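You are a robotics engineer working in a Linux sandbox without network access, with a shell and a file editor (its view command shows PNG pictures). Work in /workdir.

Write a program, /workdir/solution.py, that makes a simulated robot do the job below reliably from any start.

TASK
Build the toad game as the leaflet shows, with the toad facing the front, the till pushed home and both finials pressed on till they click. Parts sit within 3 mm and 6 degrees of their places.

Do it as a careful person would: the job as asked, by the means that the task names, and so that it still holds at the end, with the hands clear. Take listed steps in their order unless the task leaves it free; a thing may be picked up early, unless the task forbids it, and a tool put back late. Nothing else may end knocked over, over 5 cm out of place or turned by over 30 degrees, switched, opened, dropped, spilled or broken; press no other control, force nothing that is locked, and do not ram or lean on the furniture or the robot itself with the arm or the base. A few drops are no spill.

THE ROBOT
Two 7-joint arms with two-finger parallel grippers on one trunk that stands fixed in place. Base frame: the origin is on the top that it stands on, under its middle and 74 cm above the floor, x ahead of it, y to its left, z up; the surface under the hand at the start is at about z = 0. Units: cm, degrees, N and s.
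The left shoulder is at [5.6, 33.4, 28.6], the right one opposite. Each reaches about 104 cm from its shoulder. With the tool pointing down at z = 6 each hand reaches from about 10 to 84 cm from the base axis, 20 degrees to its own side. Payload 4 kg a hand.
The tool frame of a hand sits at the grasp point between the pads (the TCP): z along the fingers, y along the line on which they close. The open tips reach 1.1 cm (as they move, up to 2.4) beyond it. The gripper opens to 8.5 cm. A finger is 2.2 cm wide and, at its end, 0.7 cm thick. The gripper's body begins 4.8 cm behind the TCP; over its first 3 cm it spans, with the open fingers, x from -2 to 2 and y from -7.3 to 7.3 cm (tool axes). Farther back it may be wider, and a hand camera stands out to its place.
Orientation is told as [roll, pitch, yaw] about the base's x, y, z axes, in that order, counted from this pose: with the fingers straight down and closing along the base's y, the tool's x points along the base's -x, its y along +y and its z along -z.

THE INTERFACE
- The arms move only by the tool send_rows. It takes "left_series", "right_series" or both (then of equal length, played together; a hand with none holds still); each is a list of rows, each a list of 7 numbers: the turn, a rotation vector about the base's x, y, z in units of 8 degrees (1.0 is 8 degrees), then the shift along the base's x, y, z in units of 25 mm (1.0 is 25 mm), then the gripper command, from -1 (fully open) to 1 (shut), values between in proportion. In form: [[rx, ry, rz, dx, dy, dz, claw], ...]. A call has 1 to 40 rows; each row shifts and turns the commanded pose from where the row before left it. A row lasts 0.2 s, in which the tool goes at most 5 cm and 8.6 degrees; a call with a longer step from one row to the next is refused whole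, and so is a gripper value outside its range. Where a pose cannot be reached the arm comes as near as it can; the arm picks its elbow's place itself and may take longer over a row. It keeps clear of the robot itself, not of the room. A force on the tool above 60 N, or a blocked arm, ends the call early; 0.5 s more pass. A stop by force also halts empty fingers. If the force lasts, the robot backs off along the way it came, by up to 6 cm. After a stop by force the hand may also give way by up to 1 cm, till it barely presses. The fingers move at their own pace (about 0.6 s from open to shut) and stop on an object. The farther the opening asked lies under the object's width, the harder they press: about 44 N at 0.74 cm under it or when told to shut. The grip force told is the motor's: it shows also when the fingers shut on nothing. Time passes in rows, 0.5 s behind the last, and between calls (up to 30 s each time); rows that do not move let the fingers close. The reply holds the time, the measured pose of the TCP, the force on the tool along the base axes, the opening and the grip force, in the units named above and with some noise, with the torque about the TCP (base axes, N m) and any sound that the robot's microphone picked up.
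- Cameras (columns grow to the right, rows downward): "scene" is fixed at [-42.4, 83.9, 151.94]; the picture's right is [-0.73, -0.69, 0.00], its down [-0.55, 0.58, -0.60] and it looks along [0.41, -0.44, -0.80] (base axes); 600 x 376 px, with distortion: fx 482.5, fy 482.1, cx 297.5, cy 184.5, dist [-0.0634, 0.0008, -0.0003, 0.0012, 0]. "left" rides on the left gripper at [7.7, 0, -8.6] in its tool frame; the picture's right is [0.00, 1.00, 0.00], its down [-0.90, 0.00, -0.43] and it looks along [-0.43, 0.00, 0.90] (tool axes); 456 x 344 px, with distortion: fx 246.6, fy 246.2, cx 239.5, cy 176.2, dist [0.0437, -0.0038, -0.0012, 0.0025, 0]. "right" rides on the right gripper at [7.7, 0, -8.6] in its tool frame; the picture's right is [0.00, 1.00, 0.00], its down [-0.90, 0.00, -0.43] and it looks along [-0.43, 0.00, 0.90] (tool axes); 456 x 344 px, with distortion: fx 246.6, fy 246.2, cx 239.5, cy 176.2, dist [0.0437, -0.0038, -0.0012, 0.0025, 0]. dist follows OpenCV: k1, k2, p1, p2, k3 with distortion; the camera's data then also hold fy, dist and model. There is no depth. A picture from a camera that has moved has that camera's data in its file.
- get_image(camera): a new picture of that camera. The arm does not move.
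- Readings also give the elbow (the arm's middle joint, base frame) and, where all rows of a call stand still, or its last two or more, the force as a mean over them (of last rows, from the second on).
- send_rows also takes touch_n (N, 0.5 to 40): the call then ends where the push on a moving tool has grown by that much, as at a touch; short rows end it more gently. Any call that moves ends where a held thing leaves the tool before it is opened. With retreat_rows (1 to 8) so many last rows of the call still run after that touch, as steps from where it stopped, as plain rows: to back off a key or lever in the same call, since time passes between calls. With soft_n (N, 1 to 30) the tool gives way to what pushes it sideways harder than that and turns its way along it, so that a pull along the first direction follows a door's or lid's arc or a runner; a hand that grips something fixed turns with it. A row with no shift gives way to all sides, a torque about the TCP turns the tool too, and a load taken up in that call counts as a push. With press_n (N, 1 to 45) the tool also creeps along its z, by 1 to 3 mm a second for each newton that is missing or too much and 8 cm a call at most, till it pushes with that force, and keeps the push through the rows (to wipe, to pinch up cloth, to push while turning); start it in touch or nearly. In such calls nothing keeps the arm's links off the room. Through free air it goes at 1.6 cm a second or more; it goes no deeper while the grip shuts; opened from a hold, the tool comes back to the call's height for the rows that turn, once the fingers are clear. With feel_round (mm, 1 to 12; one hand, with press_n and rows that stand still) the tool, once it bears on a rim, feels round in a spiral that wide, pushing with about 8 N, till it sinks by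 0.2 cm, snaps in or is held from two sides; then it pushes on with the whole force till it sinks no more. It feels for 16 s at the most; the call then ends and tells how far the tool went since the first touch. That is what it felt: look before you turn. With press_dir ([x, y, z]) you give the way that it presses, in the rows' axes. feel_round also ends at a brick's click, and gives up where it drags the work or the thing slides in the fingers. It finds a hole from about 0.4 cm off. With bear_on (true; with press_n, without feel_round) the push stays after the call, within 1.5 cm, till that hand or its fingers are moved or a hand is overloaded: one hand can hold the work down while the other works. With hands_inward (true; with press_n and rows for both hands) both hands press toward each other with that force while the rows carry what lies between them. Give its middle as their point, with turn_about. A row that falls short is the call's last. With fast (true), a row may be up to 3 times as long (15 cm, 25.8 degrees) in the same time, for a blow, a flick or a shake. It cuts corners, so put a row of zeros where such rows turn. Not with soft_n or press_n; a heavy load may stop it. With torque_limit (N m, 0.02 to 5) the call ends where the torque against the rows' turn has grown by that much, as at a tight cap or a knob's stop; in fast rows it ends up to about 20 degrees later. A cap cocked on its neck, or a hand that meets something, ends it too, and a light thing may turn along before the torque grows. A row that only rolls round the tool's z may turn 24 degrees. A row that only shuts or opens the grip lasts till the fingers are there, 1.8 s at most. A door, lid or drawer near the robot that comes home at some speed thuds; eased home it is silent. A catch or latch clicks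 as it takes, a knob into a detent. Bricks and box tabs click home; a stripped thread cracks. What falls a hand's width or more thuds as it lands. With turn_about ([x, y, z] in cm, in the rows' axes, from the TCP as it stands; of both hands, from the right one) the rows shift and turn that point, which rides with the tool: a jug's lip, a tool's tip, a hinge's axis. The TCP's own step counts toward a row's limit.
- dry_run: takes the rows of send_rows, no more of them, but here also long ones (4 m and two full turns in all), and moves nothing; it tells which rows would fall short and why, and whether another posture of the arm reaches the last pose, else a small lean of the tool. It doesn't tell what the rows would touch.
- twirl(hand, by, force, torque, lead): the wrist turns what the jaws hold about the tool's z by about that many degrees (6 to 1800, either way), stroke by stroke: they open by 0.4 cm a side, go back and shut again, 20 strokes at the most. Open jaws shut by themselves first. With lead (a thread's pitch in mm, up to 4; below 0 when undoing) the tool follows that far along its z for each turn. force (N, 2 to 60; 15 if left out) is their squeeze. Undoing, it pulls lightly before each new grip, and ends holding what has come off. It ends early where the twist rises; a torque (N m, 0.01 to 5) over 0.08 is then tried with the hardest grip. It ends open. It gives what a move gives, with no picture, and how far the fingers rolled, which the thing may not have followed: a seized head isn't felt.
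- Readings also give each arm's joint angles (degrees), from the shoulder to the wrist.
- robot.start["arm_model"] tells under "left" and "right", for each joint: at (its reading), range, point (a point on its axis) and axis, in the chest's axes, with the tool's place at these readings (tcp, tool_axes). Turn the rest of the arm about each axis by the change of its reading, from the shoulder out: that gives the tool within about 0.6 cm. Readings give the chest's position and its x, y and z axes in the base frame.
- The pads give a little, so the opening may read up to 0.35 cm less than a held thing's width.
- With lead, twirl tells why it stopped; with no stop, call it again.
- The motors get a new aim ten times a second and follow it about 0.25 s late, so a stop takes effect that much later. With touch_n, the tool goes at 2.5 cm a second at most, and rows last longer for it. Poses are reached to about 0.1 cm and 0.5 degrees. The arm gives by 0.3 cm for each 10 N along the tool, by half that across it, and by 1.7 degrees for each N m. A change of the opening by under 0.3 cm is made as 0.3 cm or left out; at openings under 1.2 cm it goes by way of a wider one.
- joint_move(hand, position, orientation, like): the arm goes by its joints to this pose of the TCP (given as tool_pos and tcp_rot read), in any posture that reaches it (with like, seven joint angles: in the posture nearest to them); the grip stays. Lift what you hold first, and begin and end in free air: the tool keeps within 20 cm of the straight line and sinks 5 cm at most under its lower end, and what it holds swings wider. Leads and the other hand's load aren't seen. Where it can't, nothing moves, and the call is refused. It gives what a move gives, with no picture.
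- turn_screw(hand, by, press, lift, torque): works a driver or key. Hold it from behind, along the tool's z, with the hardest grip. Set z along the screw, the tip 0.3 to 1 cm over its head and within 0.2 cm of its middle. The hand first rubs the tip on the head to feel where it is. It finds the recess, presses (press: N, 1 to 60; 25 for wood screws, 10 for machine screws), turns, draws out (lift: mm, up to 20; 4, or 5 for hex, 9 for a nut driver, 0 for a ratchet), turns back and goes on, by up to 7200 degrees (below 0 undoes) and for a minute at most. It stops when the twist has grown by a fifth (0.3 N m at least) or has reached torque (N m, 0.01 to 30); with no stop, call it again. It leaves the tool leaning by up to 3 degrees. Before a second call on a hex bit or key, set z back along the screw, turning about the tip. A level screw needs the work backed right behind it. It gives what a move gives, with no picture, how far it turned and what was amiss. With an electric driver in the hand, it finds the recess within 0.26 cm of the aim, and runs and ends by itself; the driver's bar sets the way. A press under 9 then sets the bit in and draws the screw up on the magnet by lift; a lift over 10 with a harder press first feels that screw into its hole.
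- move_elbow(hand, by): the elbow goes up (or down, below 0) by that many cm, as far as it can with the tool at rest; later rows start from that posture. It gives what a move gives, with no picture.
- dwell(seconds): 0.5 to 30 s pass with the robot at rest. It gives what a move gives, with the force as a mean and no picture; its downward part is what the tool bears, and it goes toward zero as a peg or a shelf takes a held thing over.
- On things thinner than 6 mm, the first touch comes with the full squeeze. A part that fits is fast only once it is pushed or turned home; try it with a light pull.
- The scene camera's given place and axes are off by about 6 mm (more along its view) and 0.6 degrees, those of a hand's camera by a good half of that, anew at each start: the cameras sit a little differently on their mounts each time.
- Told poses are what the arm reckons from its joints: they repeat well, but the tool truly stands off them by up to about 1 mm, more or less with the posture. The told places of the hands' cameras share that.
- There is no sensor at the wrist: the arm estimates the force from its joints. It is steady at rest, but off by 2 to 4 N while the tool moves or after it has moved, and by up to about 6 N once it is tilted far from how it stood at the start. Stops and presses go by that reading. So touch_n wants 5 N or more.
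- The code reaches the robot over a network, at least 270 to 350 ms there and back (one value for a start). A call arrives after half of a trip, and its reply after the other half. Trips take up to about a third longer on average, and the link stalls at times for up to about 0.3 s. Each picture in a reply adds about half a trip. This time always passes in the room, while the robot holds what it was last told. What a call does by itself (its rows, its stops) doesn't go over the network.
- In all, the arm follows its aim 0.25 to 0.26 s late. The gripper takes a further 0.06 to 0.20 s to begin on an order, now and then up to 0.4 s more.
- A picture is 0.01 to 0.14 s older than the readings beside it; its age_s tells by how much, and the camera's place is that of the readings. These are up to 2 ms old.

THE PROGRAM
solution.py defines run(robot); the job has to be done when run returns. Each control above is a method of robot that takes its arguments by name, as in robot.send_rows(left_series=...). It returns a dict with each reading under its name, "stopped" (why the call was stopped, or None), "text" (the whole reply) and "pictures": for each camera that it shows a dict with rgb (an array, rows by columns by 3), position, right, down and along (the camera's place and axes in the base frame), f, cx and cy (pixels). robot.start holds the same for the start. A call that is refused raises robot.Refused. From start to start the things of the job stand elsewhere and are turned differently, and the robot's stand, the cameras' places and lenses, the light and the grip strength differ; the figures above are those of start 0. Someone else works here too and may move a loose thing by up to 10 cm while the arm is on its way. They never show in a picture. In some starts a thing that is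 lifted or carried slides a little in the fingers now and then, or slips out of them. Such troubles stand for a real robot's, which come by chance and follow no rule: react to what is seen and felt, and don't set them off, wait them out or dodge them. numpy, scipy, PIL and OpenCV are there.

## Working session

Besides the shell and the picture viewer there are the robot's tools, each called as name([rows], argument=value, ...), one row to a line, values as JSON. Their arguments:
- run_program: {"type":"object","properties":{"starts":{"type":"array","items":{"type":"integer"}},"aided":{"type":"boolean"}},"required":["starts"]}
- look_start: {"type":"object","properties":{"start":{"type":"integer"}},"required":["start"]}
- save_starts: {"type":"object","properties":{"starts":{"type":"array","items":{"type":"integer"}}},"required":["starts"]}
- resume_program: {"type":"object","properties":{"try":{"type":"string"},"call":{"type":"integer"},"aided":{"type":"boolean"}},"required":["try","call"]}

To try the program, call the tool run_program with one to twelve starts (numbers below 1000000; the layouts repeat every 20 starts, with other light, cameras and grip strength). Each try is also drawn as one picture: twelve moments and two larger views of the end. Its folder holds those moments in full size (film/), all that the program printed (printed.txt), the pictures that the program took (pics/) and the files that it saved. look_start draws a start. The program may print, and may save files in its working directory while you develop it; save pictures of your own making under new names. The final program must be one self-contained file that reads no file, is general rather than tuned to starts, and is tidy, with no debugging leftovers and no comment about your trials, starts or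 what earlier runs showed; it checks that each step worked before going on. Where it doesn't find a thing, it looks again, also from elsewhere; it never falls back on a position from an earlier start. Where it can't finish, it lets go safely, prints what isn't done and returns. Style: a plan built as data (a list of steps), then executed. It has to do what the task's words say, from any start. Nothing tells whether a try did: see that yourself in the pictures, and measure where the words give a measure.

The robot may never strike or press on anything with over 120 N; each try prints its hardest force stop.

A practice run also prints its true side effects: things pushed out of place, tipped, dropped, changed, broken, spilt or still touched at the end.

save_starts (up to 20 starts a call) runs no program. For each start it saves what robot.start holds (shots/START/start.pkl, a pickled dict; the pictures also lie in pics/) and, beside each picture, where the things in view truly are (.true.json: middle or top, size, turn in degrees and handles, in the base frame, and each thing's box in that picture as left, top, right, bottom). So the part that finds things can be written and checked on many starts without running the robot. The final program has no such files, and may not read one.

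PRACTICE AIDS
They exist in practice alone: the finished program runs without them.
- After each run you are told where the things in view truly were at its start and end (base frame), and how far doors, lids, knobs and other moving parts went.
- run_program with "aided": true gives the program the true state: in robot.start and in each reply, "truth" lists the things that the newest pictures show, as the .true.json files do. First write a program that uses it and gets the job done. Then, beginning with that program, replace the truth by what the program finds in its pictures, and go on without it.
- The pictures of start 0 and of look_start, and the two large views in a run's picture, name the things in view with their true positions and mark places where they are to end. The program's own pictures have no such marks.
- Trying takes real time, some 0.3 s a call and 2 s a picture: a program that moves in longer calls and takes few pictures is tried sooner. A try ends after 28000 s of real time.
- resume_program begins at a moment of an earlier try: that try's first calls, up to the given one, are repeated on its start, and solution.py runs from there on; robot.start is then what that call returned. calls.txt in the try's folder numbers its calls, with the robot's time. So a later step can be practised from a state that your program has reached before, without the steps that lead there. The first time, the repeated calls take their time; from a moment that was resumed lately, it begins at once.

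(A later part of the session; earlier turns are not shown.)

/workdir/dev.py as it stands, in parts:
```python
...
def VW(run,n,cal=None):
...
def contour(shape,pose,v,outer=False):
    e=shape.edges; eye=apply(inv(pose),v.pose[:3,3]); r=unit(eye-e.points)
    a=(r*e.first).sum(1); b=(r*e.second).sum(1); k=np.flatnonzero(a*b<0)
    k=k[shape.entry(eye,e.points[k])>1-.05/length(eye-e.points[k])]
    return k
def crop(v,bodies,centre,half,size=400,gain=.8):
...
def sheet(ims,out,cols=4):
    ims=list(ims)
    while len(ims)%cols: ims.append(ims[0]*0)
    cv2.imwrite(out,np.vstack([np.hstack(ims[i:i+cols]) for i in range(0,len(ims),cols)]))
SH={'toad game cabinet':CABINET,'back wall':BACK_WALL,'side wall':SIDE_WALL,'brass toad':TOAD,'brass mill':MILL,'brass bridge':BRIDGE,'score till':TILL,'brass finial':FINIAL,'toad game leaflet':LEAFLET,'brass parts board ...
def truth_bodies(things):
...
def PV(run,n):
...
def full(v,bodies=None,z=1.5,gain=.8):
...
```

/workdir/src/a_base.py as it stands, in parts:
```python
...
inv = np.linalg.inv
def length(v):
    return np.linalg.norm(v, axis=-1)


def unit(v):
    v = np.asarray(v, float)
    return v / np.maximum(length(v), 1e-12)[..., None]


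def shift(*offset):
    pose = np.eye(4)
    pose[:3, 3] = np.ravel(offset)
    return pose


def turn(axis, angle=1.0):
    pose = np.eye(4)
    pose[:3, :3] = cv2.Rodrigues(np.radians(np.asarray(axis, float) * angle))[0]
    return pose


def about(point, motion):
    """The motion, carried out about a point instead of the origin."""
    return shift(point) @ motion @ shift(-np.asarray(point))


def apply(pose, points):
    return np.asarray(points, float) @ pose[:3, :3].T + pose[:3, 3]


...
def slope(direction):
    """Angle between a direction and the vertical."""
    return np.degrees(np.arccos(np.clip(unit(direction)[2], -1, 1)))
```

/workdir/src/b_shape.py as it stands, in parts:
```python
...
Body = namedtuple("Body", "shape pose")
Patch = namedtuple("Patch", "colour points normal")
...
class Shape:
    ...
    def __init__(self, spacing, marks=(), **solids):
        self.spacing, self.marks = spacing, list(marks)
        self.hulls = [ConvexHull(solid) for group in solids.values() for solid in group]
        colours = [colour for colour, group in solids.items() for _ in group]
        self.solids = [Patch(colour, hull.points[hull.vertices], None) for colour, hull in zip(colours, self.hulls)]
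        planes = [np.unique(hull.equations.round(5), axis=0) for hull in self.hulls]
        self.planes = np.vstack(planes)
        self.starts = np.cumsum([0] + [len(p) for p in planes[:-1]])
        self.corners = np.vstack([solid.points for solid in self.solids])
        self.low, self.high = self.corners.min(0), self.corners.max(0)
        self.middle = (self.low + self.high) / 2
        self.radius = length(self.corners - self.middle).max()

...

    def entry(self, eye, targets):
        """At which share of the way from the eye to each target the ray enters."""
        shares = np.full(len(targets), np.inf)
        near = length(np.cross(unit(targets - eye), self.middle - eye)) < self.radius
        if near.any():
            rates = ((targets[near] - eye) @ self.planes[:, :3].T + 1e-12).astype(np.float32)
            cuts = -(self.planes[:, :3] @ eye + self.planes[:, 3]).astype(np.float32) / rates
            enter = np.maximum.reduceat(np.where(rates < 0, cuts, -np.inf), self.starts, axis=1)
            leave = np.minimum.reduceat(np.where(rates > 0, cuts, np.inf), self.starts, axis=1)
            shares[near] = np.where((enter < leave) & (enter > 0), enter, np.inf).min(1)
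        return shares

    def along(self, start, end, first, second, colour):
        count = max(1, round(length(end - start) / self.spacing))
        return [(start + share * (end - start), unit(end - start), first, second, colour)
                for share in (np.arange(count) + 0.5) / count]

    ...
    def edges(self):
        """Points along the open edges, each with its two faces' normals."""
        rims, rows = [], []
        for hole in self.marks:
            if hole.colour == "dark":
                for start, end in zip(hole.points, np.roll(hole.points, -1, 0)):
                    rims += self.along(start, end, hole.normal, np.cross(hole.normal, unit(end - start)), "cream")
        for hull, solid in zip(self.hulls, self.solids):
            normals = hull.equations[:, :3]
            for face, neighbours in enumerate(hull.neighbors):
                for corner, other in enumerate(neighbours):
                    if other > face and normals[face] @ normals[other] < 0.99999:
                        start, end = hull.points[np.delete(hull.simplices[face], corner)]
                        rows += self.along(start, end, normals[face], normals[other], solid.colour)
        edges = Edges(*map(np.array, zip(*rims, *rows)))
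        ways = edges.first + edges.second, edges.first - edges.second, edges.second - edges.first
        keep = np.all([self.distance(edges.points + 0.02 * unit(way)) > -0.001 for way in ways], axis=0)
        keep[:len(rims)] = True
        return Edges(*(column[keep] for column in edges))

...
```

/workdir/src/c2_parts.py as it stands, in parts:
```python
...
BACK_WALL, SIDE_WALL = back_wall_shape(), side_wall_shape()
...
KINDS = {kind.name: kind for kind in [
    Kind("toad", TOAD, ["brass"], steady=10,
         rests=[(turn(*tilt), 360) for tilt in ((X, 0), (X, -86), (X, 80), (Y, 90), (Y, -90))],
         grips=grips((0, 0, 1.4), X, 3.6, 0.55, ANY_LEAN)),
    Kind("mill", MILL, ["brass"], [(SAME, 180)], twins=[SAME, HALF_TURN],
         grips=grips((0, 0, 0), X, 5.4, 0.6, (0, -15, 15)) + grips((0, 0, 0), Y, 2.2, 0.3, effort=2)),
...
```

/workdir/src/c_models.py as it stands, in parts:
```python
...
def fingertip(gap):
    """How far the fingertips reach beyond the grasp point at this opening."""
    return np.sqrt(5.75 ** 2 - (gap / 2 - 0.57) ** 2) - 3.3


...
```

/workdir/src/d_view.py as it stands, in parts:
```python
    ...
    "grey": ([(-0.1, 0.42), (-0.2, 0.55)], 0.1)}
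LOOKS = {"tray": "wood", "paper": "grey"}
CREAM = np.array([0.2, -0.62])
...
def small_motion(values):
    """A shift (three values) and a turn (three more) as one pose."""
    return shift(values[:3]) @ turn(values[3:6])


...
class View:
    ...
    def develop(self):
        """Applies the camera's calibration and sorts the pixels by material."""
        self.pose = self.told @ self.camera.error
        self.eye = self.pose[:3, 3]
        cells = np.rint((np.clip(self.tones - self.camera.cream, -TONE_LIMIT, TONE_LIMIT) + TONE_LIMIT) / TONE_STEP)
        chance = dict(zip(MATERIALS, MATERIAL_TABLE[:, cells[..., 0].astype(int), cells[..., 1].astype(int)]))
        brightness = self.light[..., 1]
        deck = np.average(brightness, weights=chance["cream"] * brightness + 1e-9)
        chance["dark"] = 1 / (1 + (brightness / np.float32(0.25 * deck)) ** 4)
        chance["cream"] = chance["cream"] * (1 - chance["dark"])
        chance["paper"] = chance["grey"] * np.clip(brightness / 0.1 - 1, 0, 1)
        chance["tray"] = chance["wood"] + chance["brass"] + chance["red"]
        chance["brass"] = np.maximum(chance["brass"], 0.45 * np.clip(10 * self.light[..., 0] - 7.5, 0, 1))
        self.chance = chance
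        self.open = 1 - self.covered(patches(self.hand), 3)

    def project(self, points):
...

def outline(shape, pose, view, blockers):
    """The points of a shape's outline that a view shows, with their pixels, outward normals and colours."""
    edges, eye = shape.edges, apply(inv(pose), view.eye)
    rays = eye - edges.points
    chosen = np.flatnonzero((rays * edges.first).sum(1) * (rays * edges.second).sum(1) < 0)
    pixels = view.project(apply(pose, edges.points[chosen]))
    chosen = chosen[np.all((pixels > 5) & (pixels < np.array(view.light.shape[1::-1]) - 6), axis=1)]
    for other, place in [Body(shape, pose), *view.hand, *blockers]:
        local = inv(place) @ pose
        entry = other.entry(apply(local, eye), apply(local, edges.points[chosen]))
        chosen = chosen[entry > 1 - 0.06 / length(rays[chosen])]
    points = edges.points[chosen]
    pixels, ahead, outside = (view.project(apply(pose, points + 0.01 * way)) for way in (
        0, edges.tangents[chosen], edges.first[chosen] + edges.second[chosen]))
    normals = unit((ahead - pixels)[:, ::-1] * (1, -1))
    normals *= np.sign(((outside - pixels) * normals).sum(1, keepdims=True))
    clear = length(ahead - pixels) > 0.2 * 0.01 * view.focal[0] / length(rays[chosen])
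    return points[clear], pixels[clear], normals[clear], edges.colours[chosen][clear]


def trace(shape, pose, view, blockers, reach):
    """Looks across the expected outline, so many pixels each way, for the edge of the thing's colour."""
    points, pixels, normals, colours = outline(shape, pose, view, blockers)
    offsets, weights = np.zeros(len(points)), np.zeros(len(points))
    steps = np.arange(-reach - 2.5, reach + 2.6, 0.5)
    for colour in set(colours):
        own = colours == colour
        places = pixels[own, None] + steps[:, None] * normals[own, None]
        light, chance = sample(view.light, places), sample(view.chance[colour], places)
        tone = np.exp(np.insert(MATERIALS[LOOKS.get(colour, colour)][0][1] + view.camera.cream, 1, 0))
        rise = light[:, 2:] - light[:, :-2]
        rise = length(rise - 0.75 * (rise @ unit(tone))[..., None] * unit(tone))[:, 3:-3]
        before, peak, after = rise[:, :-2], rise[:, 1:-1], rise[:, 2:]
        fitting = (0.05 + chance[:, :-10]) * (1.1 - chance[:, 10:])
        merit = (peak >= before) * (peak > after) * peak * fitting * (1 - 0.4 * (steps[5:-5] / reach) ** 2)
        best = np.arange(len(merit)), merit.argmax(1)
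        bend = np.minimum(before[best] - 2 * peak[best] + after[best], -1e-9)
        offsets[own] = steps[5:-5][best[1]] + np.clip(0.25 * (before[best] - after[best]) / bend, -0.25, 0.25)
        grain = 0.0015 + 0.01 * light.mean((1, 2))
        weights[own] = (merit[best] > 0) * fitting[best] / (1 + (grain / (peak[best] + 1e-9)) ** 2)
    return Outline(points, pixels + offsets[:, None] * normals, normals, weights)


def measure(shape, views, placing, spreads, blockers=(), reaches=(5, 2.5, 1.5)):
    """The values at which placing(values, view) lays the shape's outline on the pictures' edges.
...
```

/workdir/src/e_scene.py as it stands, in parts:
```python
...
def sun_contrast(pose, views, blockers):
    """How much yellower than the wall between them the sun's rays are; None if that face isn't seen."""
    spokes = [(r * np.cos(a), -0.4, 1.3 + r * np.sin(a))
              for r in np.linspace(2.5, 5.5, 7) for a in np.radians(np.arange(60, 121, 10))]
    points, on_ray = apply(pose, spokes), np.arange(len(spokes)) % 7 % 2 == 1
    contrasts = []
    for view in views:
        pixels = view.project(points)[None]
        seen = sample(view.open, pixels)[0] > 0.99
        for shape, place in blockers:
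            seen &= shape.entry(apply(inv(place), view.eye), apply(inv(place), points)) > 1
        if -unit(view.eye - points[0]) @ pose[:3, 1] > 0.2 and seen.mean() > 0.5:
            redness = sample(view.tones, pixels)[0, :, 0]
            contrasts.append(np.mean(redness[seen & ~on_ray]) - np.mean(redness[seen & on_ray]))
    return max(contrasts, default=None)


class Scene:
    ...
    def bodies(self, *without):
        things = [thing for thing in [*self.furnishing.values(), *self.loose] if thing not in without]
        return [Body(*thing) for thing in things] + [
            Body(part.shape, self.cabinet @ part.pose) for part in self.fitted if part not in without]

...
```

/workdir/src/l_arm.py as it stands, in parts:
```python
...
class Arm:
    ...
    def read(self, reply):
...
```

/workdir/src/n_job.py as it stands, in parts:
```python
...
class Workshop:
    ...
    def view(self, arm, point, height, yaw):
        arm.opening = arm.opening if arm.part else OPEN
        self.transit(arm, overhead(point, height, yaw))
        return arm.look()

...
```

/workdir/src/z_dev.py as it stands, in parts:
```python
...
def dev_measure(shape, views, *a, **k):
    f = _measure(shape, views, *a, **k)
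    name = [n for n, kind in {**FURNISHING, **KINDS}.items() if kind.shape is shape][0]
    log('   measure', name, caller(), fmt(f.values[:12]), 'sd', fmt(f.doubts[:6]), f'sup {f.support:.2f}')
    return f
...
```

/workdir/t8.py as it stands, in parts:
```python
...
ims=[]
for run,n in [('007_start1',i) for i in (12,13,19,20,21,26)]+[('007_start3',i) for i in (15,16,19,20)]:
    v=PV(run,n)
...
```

```bash
cd /workdir && python - <<'EOF'
import re
p='src/b_shape.py'; s=open(p).read()
old=s[s.index('    def entry(self, eye, targets):'):s.index('    def along(self')]
new='''    def entry(self, eye, targets):
        """At which share of the way from the eye to each target the ray enters, and the colour that it meets."""
        shares = np.full((len(targets), len(self.solids)), np.inf)
        near = length(np.cross(unit(targets - eye), self.middle - eye)) < self.radius
        if near.any():
            rates = ((targets[near] - eye) @ self.planes[:, :3].T + 1e-12).astype(np.float32)
            cuts = -(self.planes[:, :3] @ eye + self.planes[:, 3]).astype(np.float32) / rates
            enter = np.maximum.reduceat(np.where(rates < 0, cuts, -np.inf), self.starts, axis=1)
            leave = np.minimum.reduceat(np.where(rates > 0, cuts, np.inf), self.starts, axis=1)
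            shares[near] = np.where((enter < leave) & (enter > 0), enter, np.inf)
        return shares.min(1), self.colours[shares.argmin(1)]

'''
s=s.replace(old,new)
s=s.replace('''        colours = [colour for colour, group in solids.items() for _ in group]
        self.solids = [Patch(colour, hull.points[hull.vertices], None) for colour, hull in zip(colours, self.hulls)]''','''        self.colours = np.array([colour for colour, group in solids.items() for _ in group])
        self.solids = [Patch(colour, hull.points[hull.vertices], None) for colour, hull in zip(self.colours, self.hulls)]''')
s=s.replace('unit(end - start)), "cream")','unit(end - start)), "rim")')
open(p,'w').write(s)
p='src/d_view.py'; s=open(p).read()
s=s.replace('LOOKS = {"tray": "wood", "paper": "grey"}','LOOKS = {"tray": "wood", "paper": "grey", "rim": "cream"}')
s=s.replace('''        chance["cream"] = chance["cream"] * (1 - chance["dark"])''','''        chance["cream"] = chance["rim"] = chance["cream"] * (1 - chance["dark"])''')
old=s[s.index('def outline('):s.index('def trace(')]
new='''def outline(shape, pose, view, blockers):
    """The points where a view shows a shape's outline against another colour; their pixels, normals and colours."""
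    edges, eye = shape.edges, apply(inv(pose), view.eye)
    rays = eye - edges.points
    chosen = np.flatnonzero((rays * edges.first).sum(1) * (rays * edges.second).sum(1) < 0)
    pixels = view.project(apply(pose, edges.points[chosen]))
    chosen = chosen[np.all((pixels > 5) & (pixels < np.array(view.light.shape[1::-1]) - 6), axis=1)]
    points, tangents, first, second, colours = (column[chosen] for column in edges)
    across = np.cross(rays[chosen], tangents)
    beside = points + 0.006 * across * np.sign((across * (first + second)).sum(1, keepdims=True))
    hits = [other.entry(apply(inv(place), view.eye), apply(inv(place) @ pose, np.vstack([points, beside])))
            for other, place in [Body(shape, pose), *view.hand, *blockers]]
    shares, met = (np.array(column) for column in zip(*hits))
    backdrop = np.where(np.isfinite(shares.min(0)), met[shares.argmin(0), np.arange(2 * len(points))], "")
    ranges = length(rays[chosen])
    clear = (shares.min(0)[:len(points)] > 1 - 0.06 / ranges) & (backdrop[len(points):] != colours)
    clear &= length(across) > 0.2 * ranges
    pixels, ahead, outside = (view.project(apply(pose, places[clear])) for places in (
        points, points + 0.01 * tangents, beside))
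    normals = unit((ahead - pixels)[:, ::-1] * (1, -1))
    normals *= np.sign(((outside - pixels) * normals).sum(1, keepdims=True))
    return points[clear], pixels, normals, colours[clear]


'''
s=s.replace(old,new)
open(p,'w').write(s)
p='src/e_scene.py'; s=open(p).read()
s=s.replace('apply(inv(place), points)) > 1','apply(inv(place), points))[0] > 1')
open(p,'w').write(s)
p='dev.py'; s=open(p).read()
s=s.replace('e.points[k])>1-','e.points[k])[0]>1-')
open(p,'w').write(s)
EOF
cat > t9.py <<'EOF'
from dev import *
def fmt(v, d=2): return '[' + ' '.join(f'{x:5.{d}f}' for x in np.ravel(v)) + ']'
def track(v,shape,tool,width,blockers):
    held=inv(tool); pads=(0,0,fingertip(width)-.6); down=-v.tool[2,:3]
    def fit(start,reaches,spreads):
        f=measure(shape,[v],lambda values,view: view.tool@about(pads,small_motion(values))@start,spreads,blockers,reaches)
        return f, about(pads,small_motion(f.values))@start
    sp=(0.15,0.1,0.15,0.3,1.5,0.6)
    tries=[(fit(about(pads,shift(s*down)@turn(Y,p))@held,(5,2.5),sp),s,p) for s,p in [(0,0),(.4,0),(.8,0),(0.2,4),(0.2,-4),(0,9),(0,-9)]]
    (f,P),s,p=max(tries,key=lambda t:t[0][0].support-.02*t[1]-.003*abs(t[2]))
    f,P=fit(P,(2.5,1.5),sp)
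    return f,P,[t[0][0].support for t in tries]
for run,ns in ('007_start3',range(11,38)),('007_start1',range(11,56)):
  for n in ns:
    v=PV(run,n)
    if not v.d['held']: continue
    k,g,w=v.d['held']; sh=KINDS[k].shape
    t=[t for t in v.d['truth'] if k in t['name'].replace('toad game','')]
    if not t: continue
    bl=[b for b in v.scene.bodies() if not (b.shape is sh and length(b.pose[:3,3]-(v.tool@inv(g))[:3,3])<1)]
    t0=time.time(); f,P,S=track(v,sh,g,w,bl)
    W=v.tool@P; c=apply(W,sh.middle); t=min(t,key=lambda t:length(c-t['centre']))
    print(run[-1],n,k[:6],'true-est',fmt(v.tool[:3,:3].T@(t['centre']-c)),'tilt',t['tilt'],f'{slope(W[:3,2]):.1f}','sup',f'{f.support:.2f}',fmt(S),'sd',fmt(f.doubts[[0,2,4]]),f'{time.time()-t0:.1f}s')
EOF
python t9.py
```

```text
3 15 toad true-est [ 0.33  0.02 -0.15] tilt 0 11.1 sup 0.44 [ 0.43  0.43  0.43  0.42  0.42  0.46  0.45] sd [ 0.01  0.02  0.74] 0.4s
3 16 toad true-est [ 0.02 -0.02  0.04] tilt 0 1.4 sup 0.47 [ 0.45  0.44  0.23  0.45  0.44  0.45  0.43] sd [ 0.02  0.02  0.78] 0.2s
3 19 mill true-est [ 0.15 -0.06 -0.11] tilt 45 0.6 sup 0.86 [ 0.87  0.90  0.17  0.85  0.87  0.85  0.85] sd [ 0.02  0.03  1.08] 0.1s
3 20 mill true-est [ 0.06  0.04 -0.07] tilt 45 2.1 sup 0.81 [ 0.82  0.79  0.21  0.77  0.80  0.80  0.79] sd [ 0.02  0.03  1.22] 0.1s
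3 23 bridge true-est [ 0.13 -0.04  0.09] tilt 0 0.8 sup 0.91 [ 0.93  0.91  0.93  0.93  0.88  0.90  0.80] sd [ 0.06  0.08  1.36] 0.1s
3 24 bridge true-est [ 0.02 -0.10  0.10] tilt 0 3.9 sup 0.88 [ 0.85  0.84  0.83  0.84  0.88  0.83  0.89] sd [ 0.06  0.08  1.34] 0.1s
3 27 bridge true-est [ 0.04 -0.03 -0.16] tilt 0 7.8 sup 0.96 [ 0.89  0.92  0.67  0.92  0.90  0.69  0.96] sd [ 0.06  0.09  1.26] 0.1s
3 28 bridge true-est [ 0.11 -0.06 -0.07] tilt 3 0.5 sup 0.87 [ 0.82  0.88  0.89  0.85  0.86  0.84  0.85] sd [ 0.07  0.09  1.33] 0.1s
3 29 bridge true-est [ 0.05 -0.08  0.02] tilt 2 1.0 sup 0.77 [ 0.80  0.83  0.80  0.78  0.82  0.71  0.76] sd [ 0.06  0.09  1.34] 0.1s
3 30 bridge true-est [ 0.06 -0.12  0.07] tilt 0 4.9 sup 0.99 [ 0.92  0.86  0.85  0.86  0.96  0.85  0.91] sd [ 0.06  0.08  1.32] 0.1s
3 33 back w true-est [ 0.24  0.04 -0.29] tilt 0 0.1 sup 0.64 [ 0.60  0.62  0.59  0.60  0.55  0.35  0.61] sd [ 0.07  0.13  1.10] 0.1s
3 34 back w true-est [ 0.06  0.08 -0.26] tilt 4 4.6 sup 0.64 [ 0.51  0.54  0.44  0.65  0.44  0.49  0.47] sd [ 0.01  0.13  0.20] 0.1s
3 35 back w true-est [ 0.35  0.03 -0.16] tilt 12 11.5 sup 0.56 [ 0.25  0.22  0.20  0.41  0.18  0.55  0.18] sd [ 0.03  0.13  0.45] 0.1s
3 36 back w true-est [ 0.37  0.15 -0.32] tilt 18 18.2 sup 0.61 [ 0.30  0.30  0.36  0.30  0.29  0.45  0.26] sd [ 0.04  0.11  0.56] 0.1s
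3 37 back w true-est [ 0.36  0.14 -0.11] tilt 20 18.3 sup 0.55 [ 0.29  0.33  0.35  0.27  0.29  0.37  0.28] sd [ 0.04  0.11  0.65] 0.1s
1 12 toad true-est [-0.01 -0.18  0.03] tilt 1 1.3 sup 0.48 [ 0.45  0.49  0.44  0.46  0.48  0.27  0.35] sd [ 0.03  0.03  0.83] 0.3s
1 13 toad true-est [-0.05 -0.15  0.05] tilt 1 0.3 sup 0.43 [ 0.46  0.43  0.22  0.47  0.44  0.44  0.42] sd [ 0.02  0.03  0.69] 0.2s
1 14 toad true-est [-0.16 -0.19  0.11] tilt 0 0.7 sup 0.44 [ 0.47  0.45  0.36  0.47  0.43  0.31  0.36] sd [ 0.02  0.03  0.67] 0.2s
1 15 toad true-est [-0.43 -0.17  0.31] tilt 13 4.6 sup 0.42 [ 0.20  0.40  0.40  0.22  0.24  0.22  0.23] sd [ 0.03  0.04  1.00] 0.2s
1 19 toad true-est [-0.03 -0.26  0.07] tilt 0 1.2 sup 0.40 [ 0.41  0.35  0.27  0.36  0.36  0.39  0.32] sd [ 0.02  0.03  0.56] 0.3s
1 20 toad true-est [ 0.12 -0.23  0.02] tilt 3 6.8 sup 0.44 [ 0.22  0.35  0.36  0.44  0.43  0.42  0.30] sd [ 0.02  0.02  0.72] 0.2s
1 21 toad true-est [-0.05 -0.21  0.10] tilt 1 0.7 sup 0.49 [ 0.19  0.44  0.32  0.42  0.43  0.27  0.24] sd [ 0.02  0.03  0.78] 0.2s
1 22 toad true-est [-0.07 -0.15  0.08] tilt 1 1.2 sup 0.41 [ 0.15  0.39  0.44  0.39  0.19  0.14  0.16] sd [ 0.03  0.03  0.90] 0.2s
1 26 toad true-est [-0.00 -0.02  2.34] tilt 1 4.8 sup 0.13 [ 0.10  0.11  0.11  0.13  0.11  0.12  0.11] sd [ 0.04  0.07  0.68] 0.2s
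1 27 toad true-est [-0.08 -0.04  2.27] tilt 2 1.7 sup 0.12 [ 0.13  0.14  0.12  0.14  0.16  0.09  0.10] sd [ 0.05  0.06  0.73] 0.3s
1 28 toad true-est [ 0.45 -0.25  0.69] tilt 3 0.8 sup 0.23 [ 0.14  0.13  0.19  0.13  0.13  0.09  0.12] sd [ 0.04  0.06  1.12] 0.3s
1 29 toad true-est [ 0.26 -0.20  1.00] tilt 12 4.4 sup 0.21 [ 0.13  0.19  0.20  0.12  0.14  0.11  0.14] sd [ 0.03  0.05  0.85] 0.3s
1 30 toad true-est [ 0.51 -0.20  1.20] tilt 14 1.5 sup 0.18 [ 0.14  0.17  0.17  0.16  0.15  0.13  0.15] sd [ 0.03  0.05  0.85] 0.3s
1 31 toad true-est [ 0.56 -0.30  0.98] tilt 15 4.7 sup 0.19 [ 0.16  0.14  0.19  0.16  0.18  0.15  0.16] sd [ 0.03  0.05  1.04] 0.3s
1 32 toad true-est [ 0.54 -0.32  1.02] tilt 8 3.4 sup 0.20 [ 0.11  0.15  0.19  0.13  0.14  0.11  0.13] sd [ 0.03  0.06  0.74] 0.2s
1 33 toad true-est [ 0.49 -0.43  0.74] tilt 3 1.0 sup 0.21 [ 0.08  0.13  0.15  0.13  0.13  0.09  0.10] sd [ 0.04  0.06  1.04] 0.2s
1 34 toad true-est [ 0.86 -0.44  0.61] tilt 1 0.4 sup 0.16 [ 0.06  0.10  0.16  0.12  0.11  0.08  0.06] sd [ 0.04  0.05  0.86] 0.3s
1 38 mill true-est [ 0.09 -0.18 -0.07] tilt 45 0.3 sup 0.93 [ 0.95  0.49  0.49  0.66  0.85  0.60  0.87] sd [ 0.02  0.03  0.75] 0.1s
1 39 mill true-est [ 0.18 -0.14 -0.20] tilt 45 8.6 sup 0.96 [ 0.91  0.87  0.26  0.98  0.82  1.01  0.85] sd [ 0.03  0.04  1.41] 0.1s
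1 42 bridge true-est [ 0.25 -0.21 -0.11] tilt 0 0.6 sup 0.80 [ 0.72  0.79  0.75  0.72  0.77  0.69  0.79] sd [ 0.06  0.08  1.37] 0.1s
1 43 bridge true-est [ 0.29 -0.19 -0.28] tilt 0 0.4 sup 0.79 [ 0.69  0.73  0.70  0.72  0.68  0.66  0.72] sd [ 0.06  0.08  1.35] 0.1s
1 46 bridge true-est [ 0.24 -0.23 -0.12] tilt 1 1.0 sup 0.80 [ 0.79  0.78  0.81  0.76  0.81  0.76  0.80] sd [ 0.06  0.08  1.33] 0.1s
1 47 bridge true-est [ 0.31 -0.15 -0.12] tilt 0 3.5 sup 0.77 [ 0.71  0.71  0.73  0.73  0.72  0.68  0.69] sd [ 0.06  0.08  1.37] 0.1s
1 50 back w true-est [ 0.22 -0.10 -0.08] tilt 0 0.8 sup 0.72 [ 0.71  0.71  0.69  0.68  0.72  0.28  0.56] sd [ 0.05  0.08  0.96] 0.1s
1 51 back w true-est [-0.03 -0.08  0.06] tilt 6 6.1 sup 0.86 [ 0.75  0.77  0.72  0.73  0.74  0.49  0.83] sd [ 0.05  0.08  0.81] 0.1s
1 52 back w true-est [ 0.22 -0.14 -0.13] tilt 4 2.7 sup 0.77 [ 0.72  0.69  0.60  0.67  0.74  0.56  0.73] sd [ 0.06  0.08  0.80] 0.1s
1 53 back w true-est [ 0.12 -0.14 -0.24] tilt 5 6.8 sup 0.60 [ 0.50  0.52  0.53  0.58  0.53  0.62  0.39] sd [ 0.05  0.09  0.99] 0.1s
1 54 back w true-est [-0.18 -0.16 -0.38] tilt 3 0.2 sup 0.81 [ 0.71  0.74  0.67  0.69  0.79  0.64  0.68] sd [ 0.06  0.08  0.79] 0.1s
1 55 back w true-est [-0.06 -0.08 -0.30] tilt 11 9.0 sup 0.78 [ 0.66  0.56  0.55  0.54  0.62  0.45  0.73] sd [ 0.14  0.09  0.95] 0.1s
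```

```bash
cd /workdir && cat > t8.py <<'EOF'
from dev import *
ims=[]
for run,ns in ('007_start3',(5,6)),('007_start1',(5,6)):
  for n in ns:
    v=PV(run,n); sc=PV(run,11).scene
    w=[p for p in sc.loose if p.shape is BACK_WALL][0]
    print(run,n,v.d['where'],apply(inv(w.pose),v.eye).round(1))
    for x in -8,8: ims.append(crop(v,sc.bodies(),apply(w.pose,(x,0,7)),3,400))
sheet(ims,'tmp/a.png',4)
v=VW('runs/005_start0','back_show0'); cv2.imwrite('tmp/b.png',cv2.resize(v.rgb[...,::-1],None,fx=2.5,fy=2.5,interpolation=cv2.INTER_CUBIC))
EOF
python t8.py
```

```text
007_start3 5 view<explore [ 7.8 -6.2 33.2]
007_start3 6 view<explore [ -0.4 -13.2  33.2]
007_start1 5 view<explore [ 8.  -5.6 33.2]
007_start1 6 view<explore [  0.2 -13.4  33.1]
```

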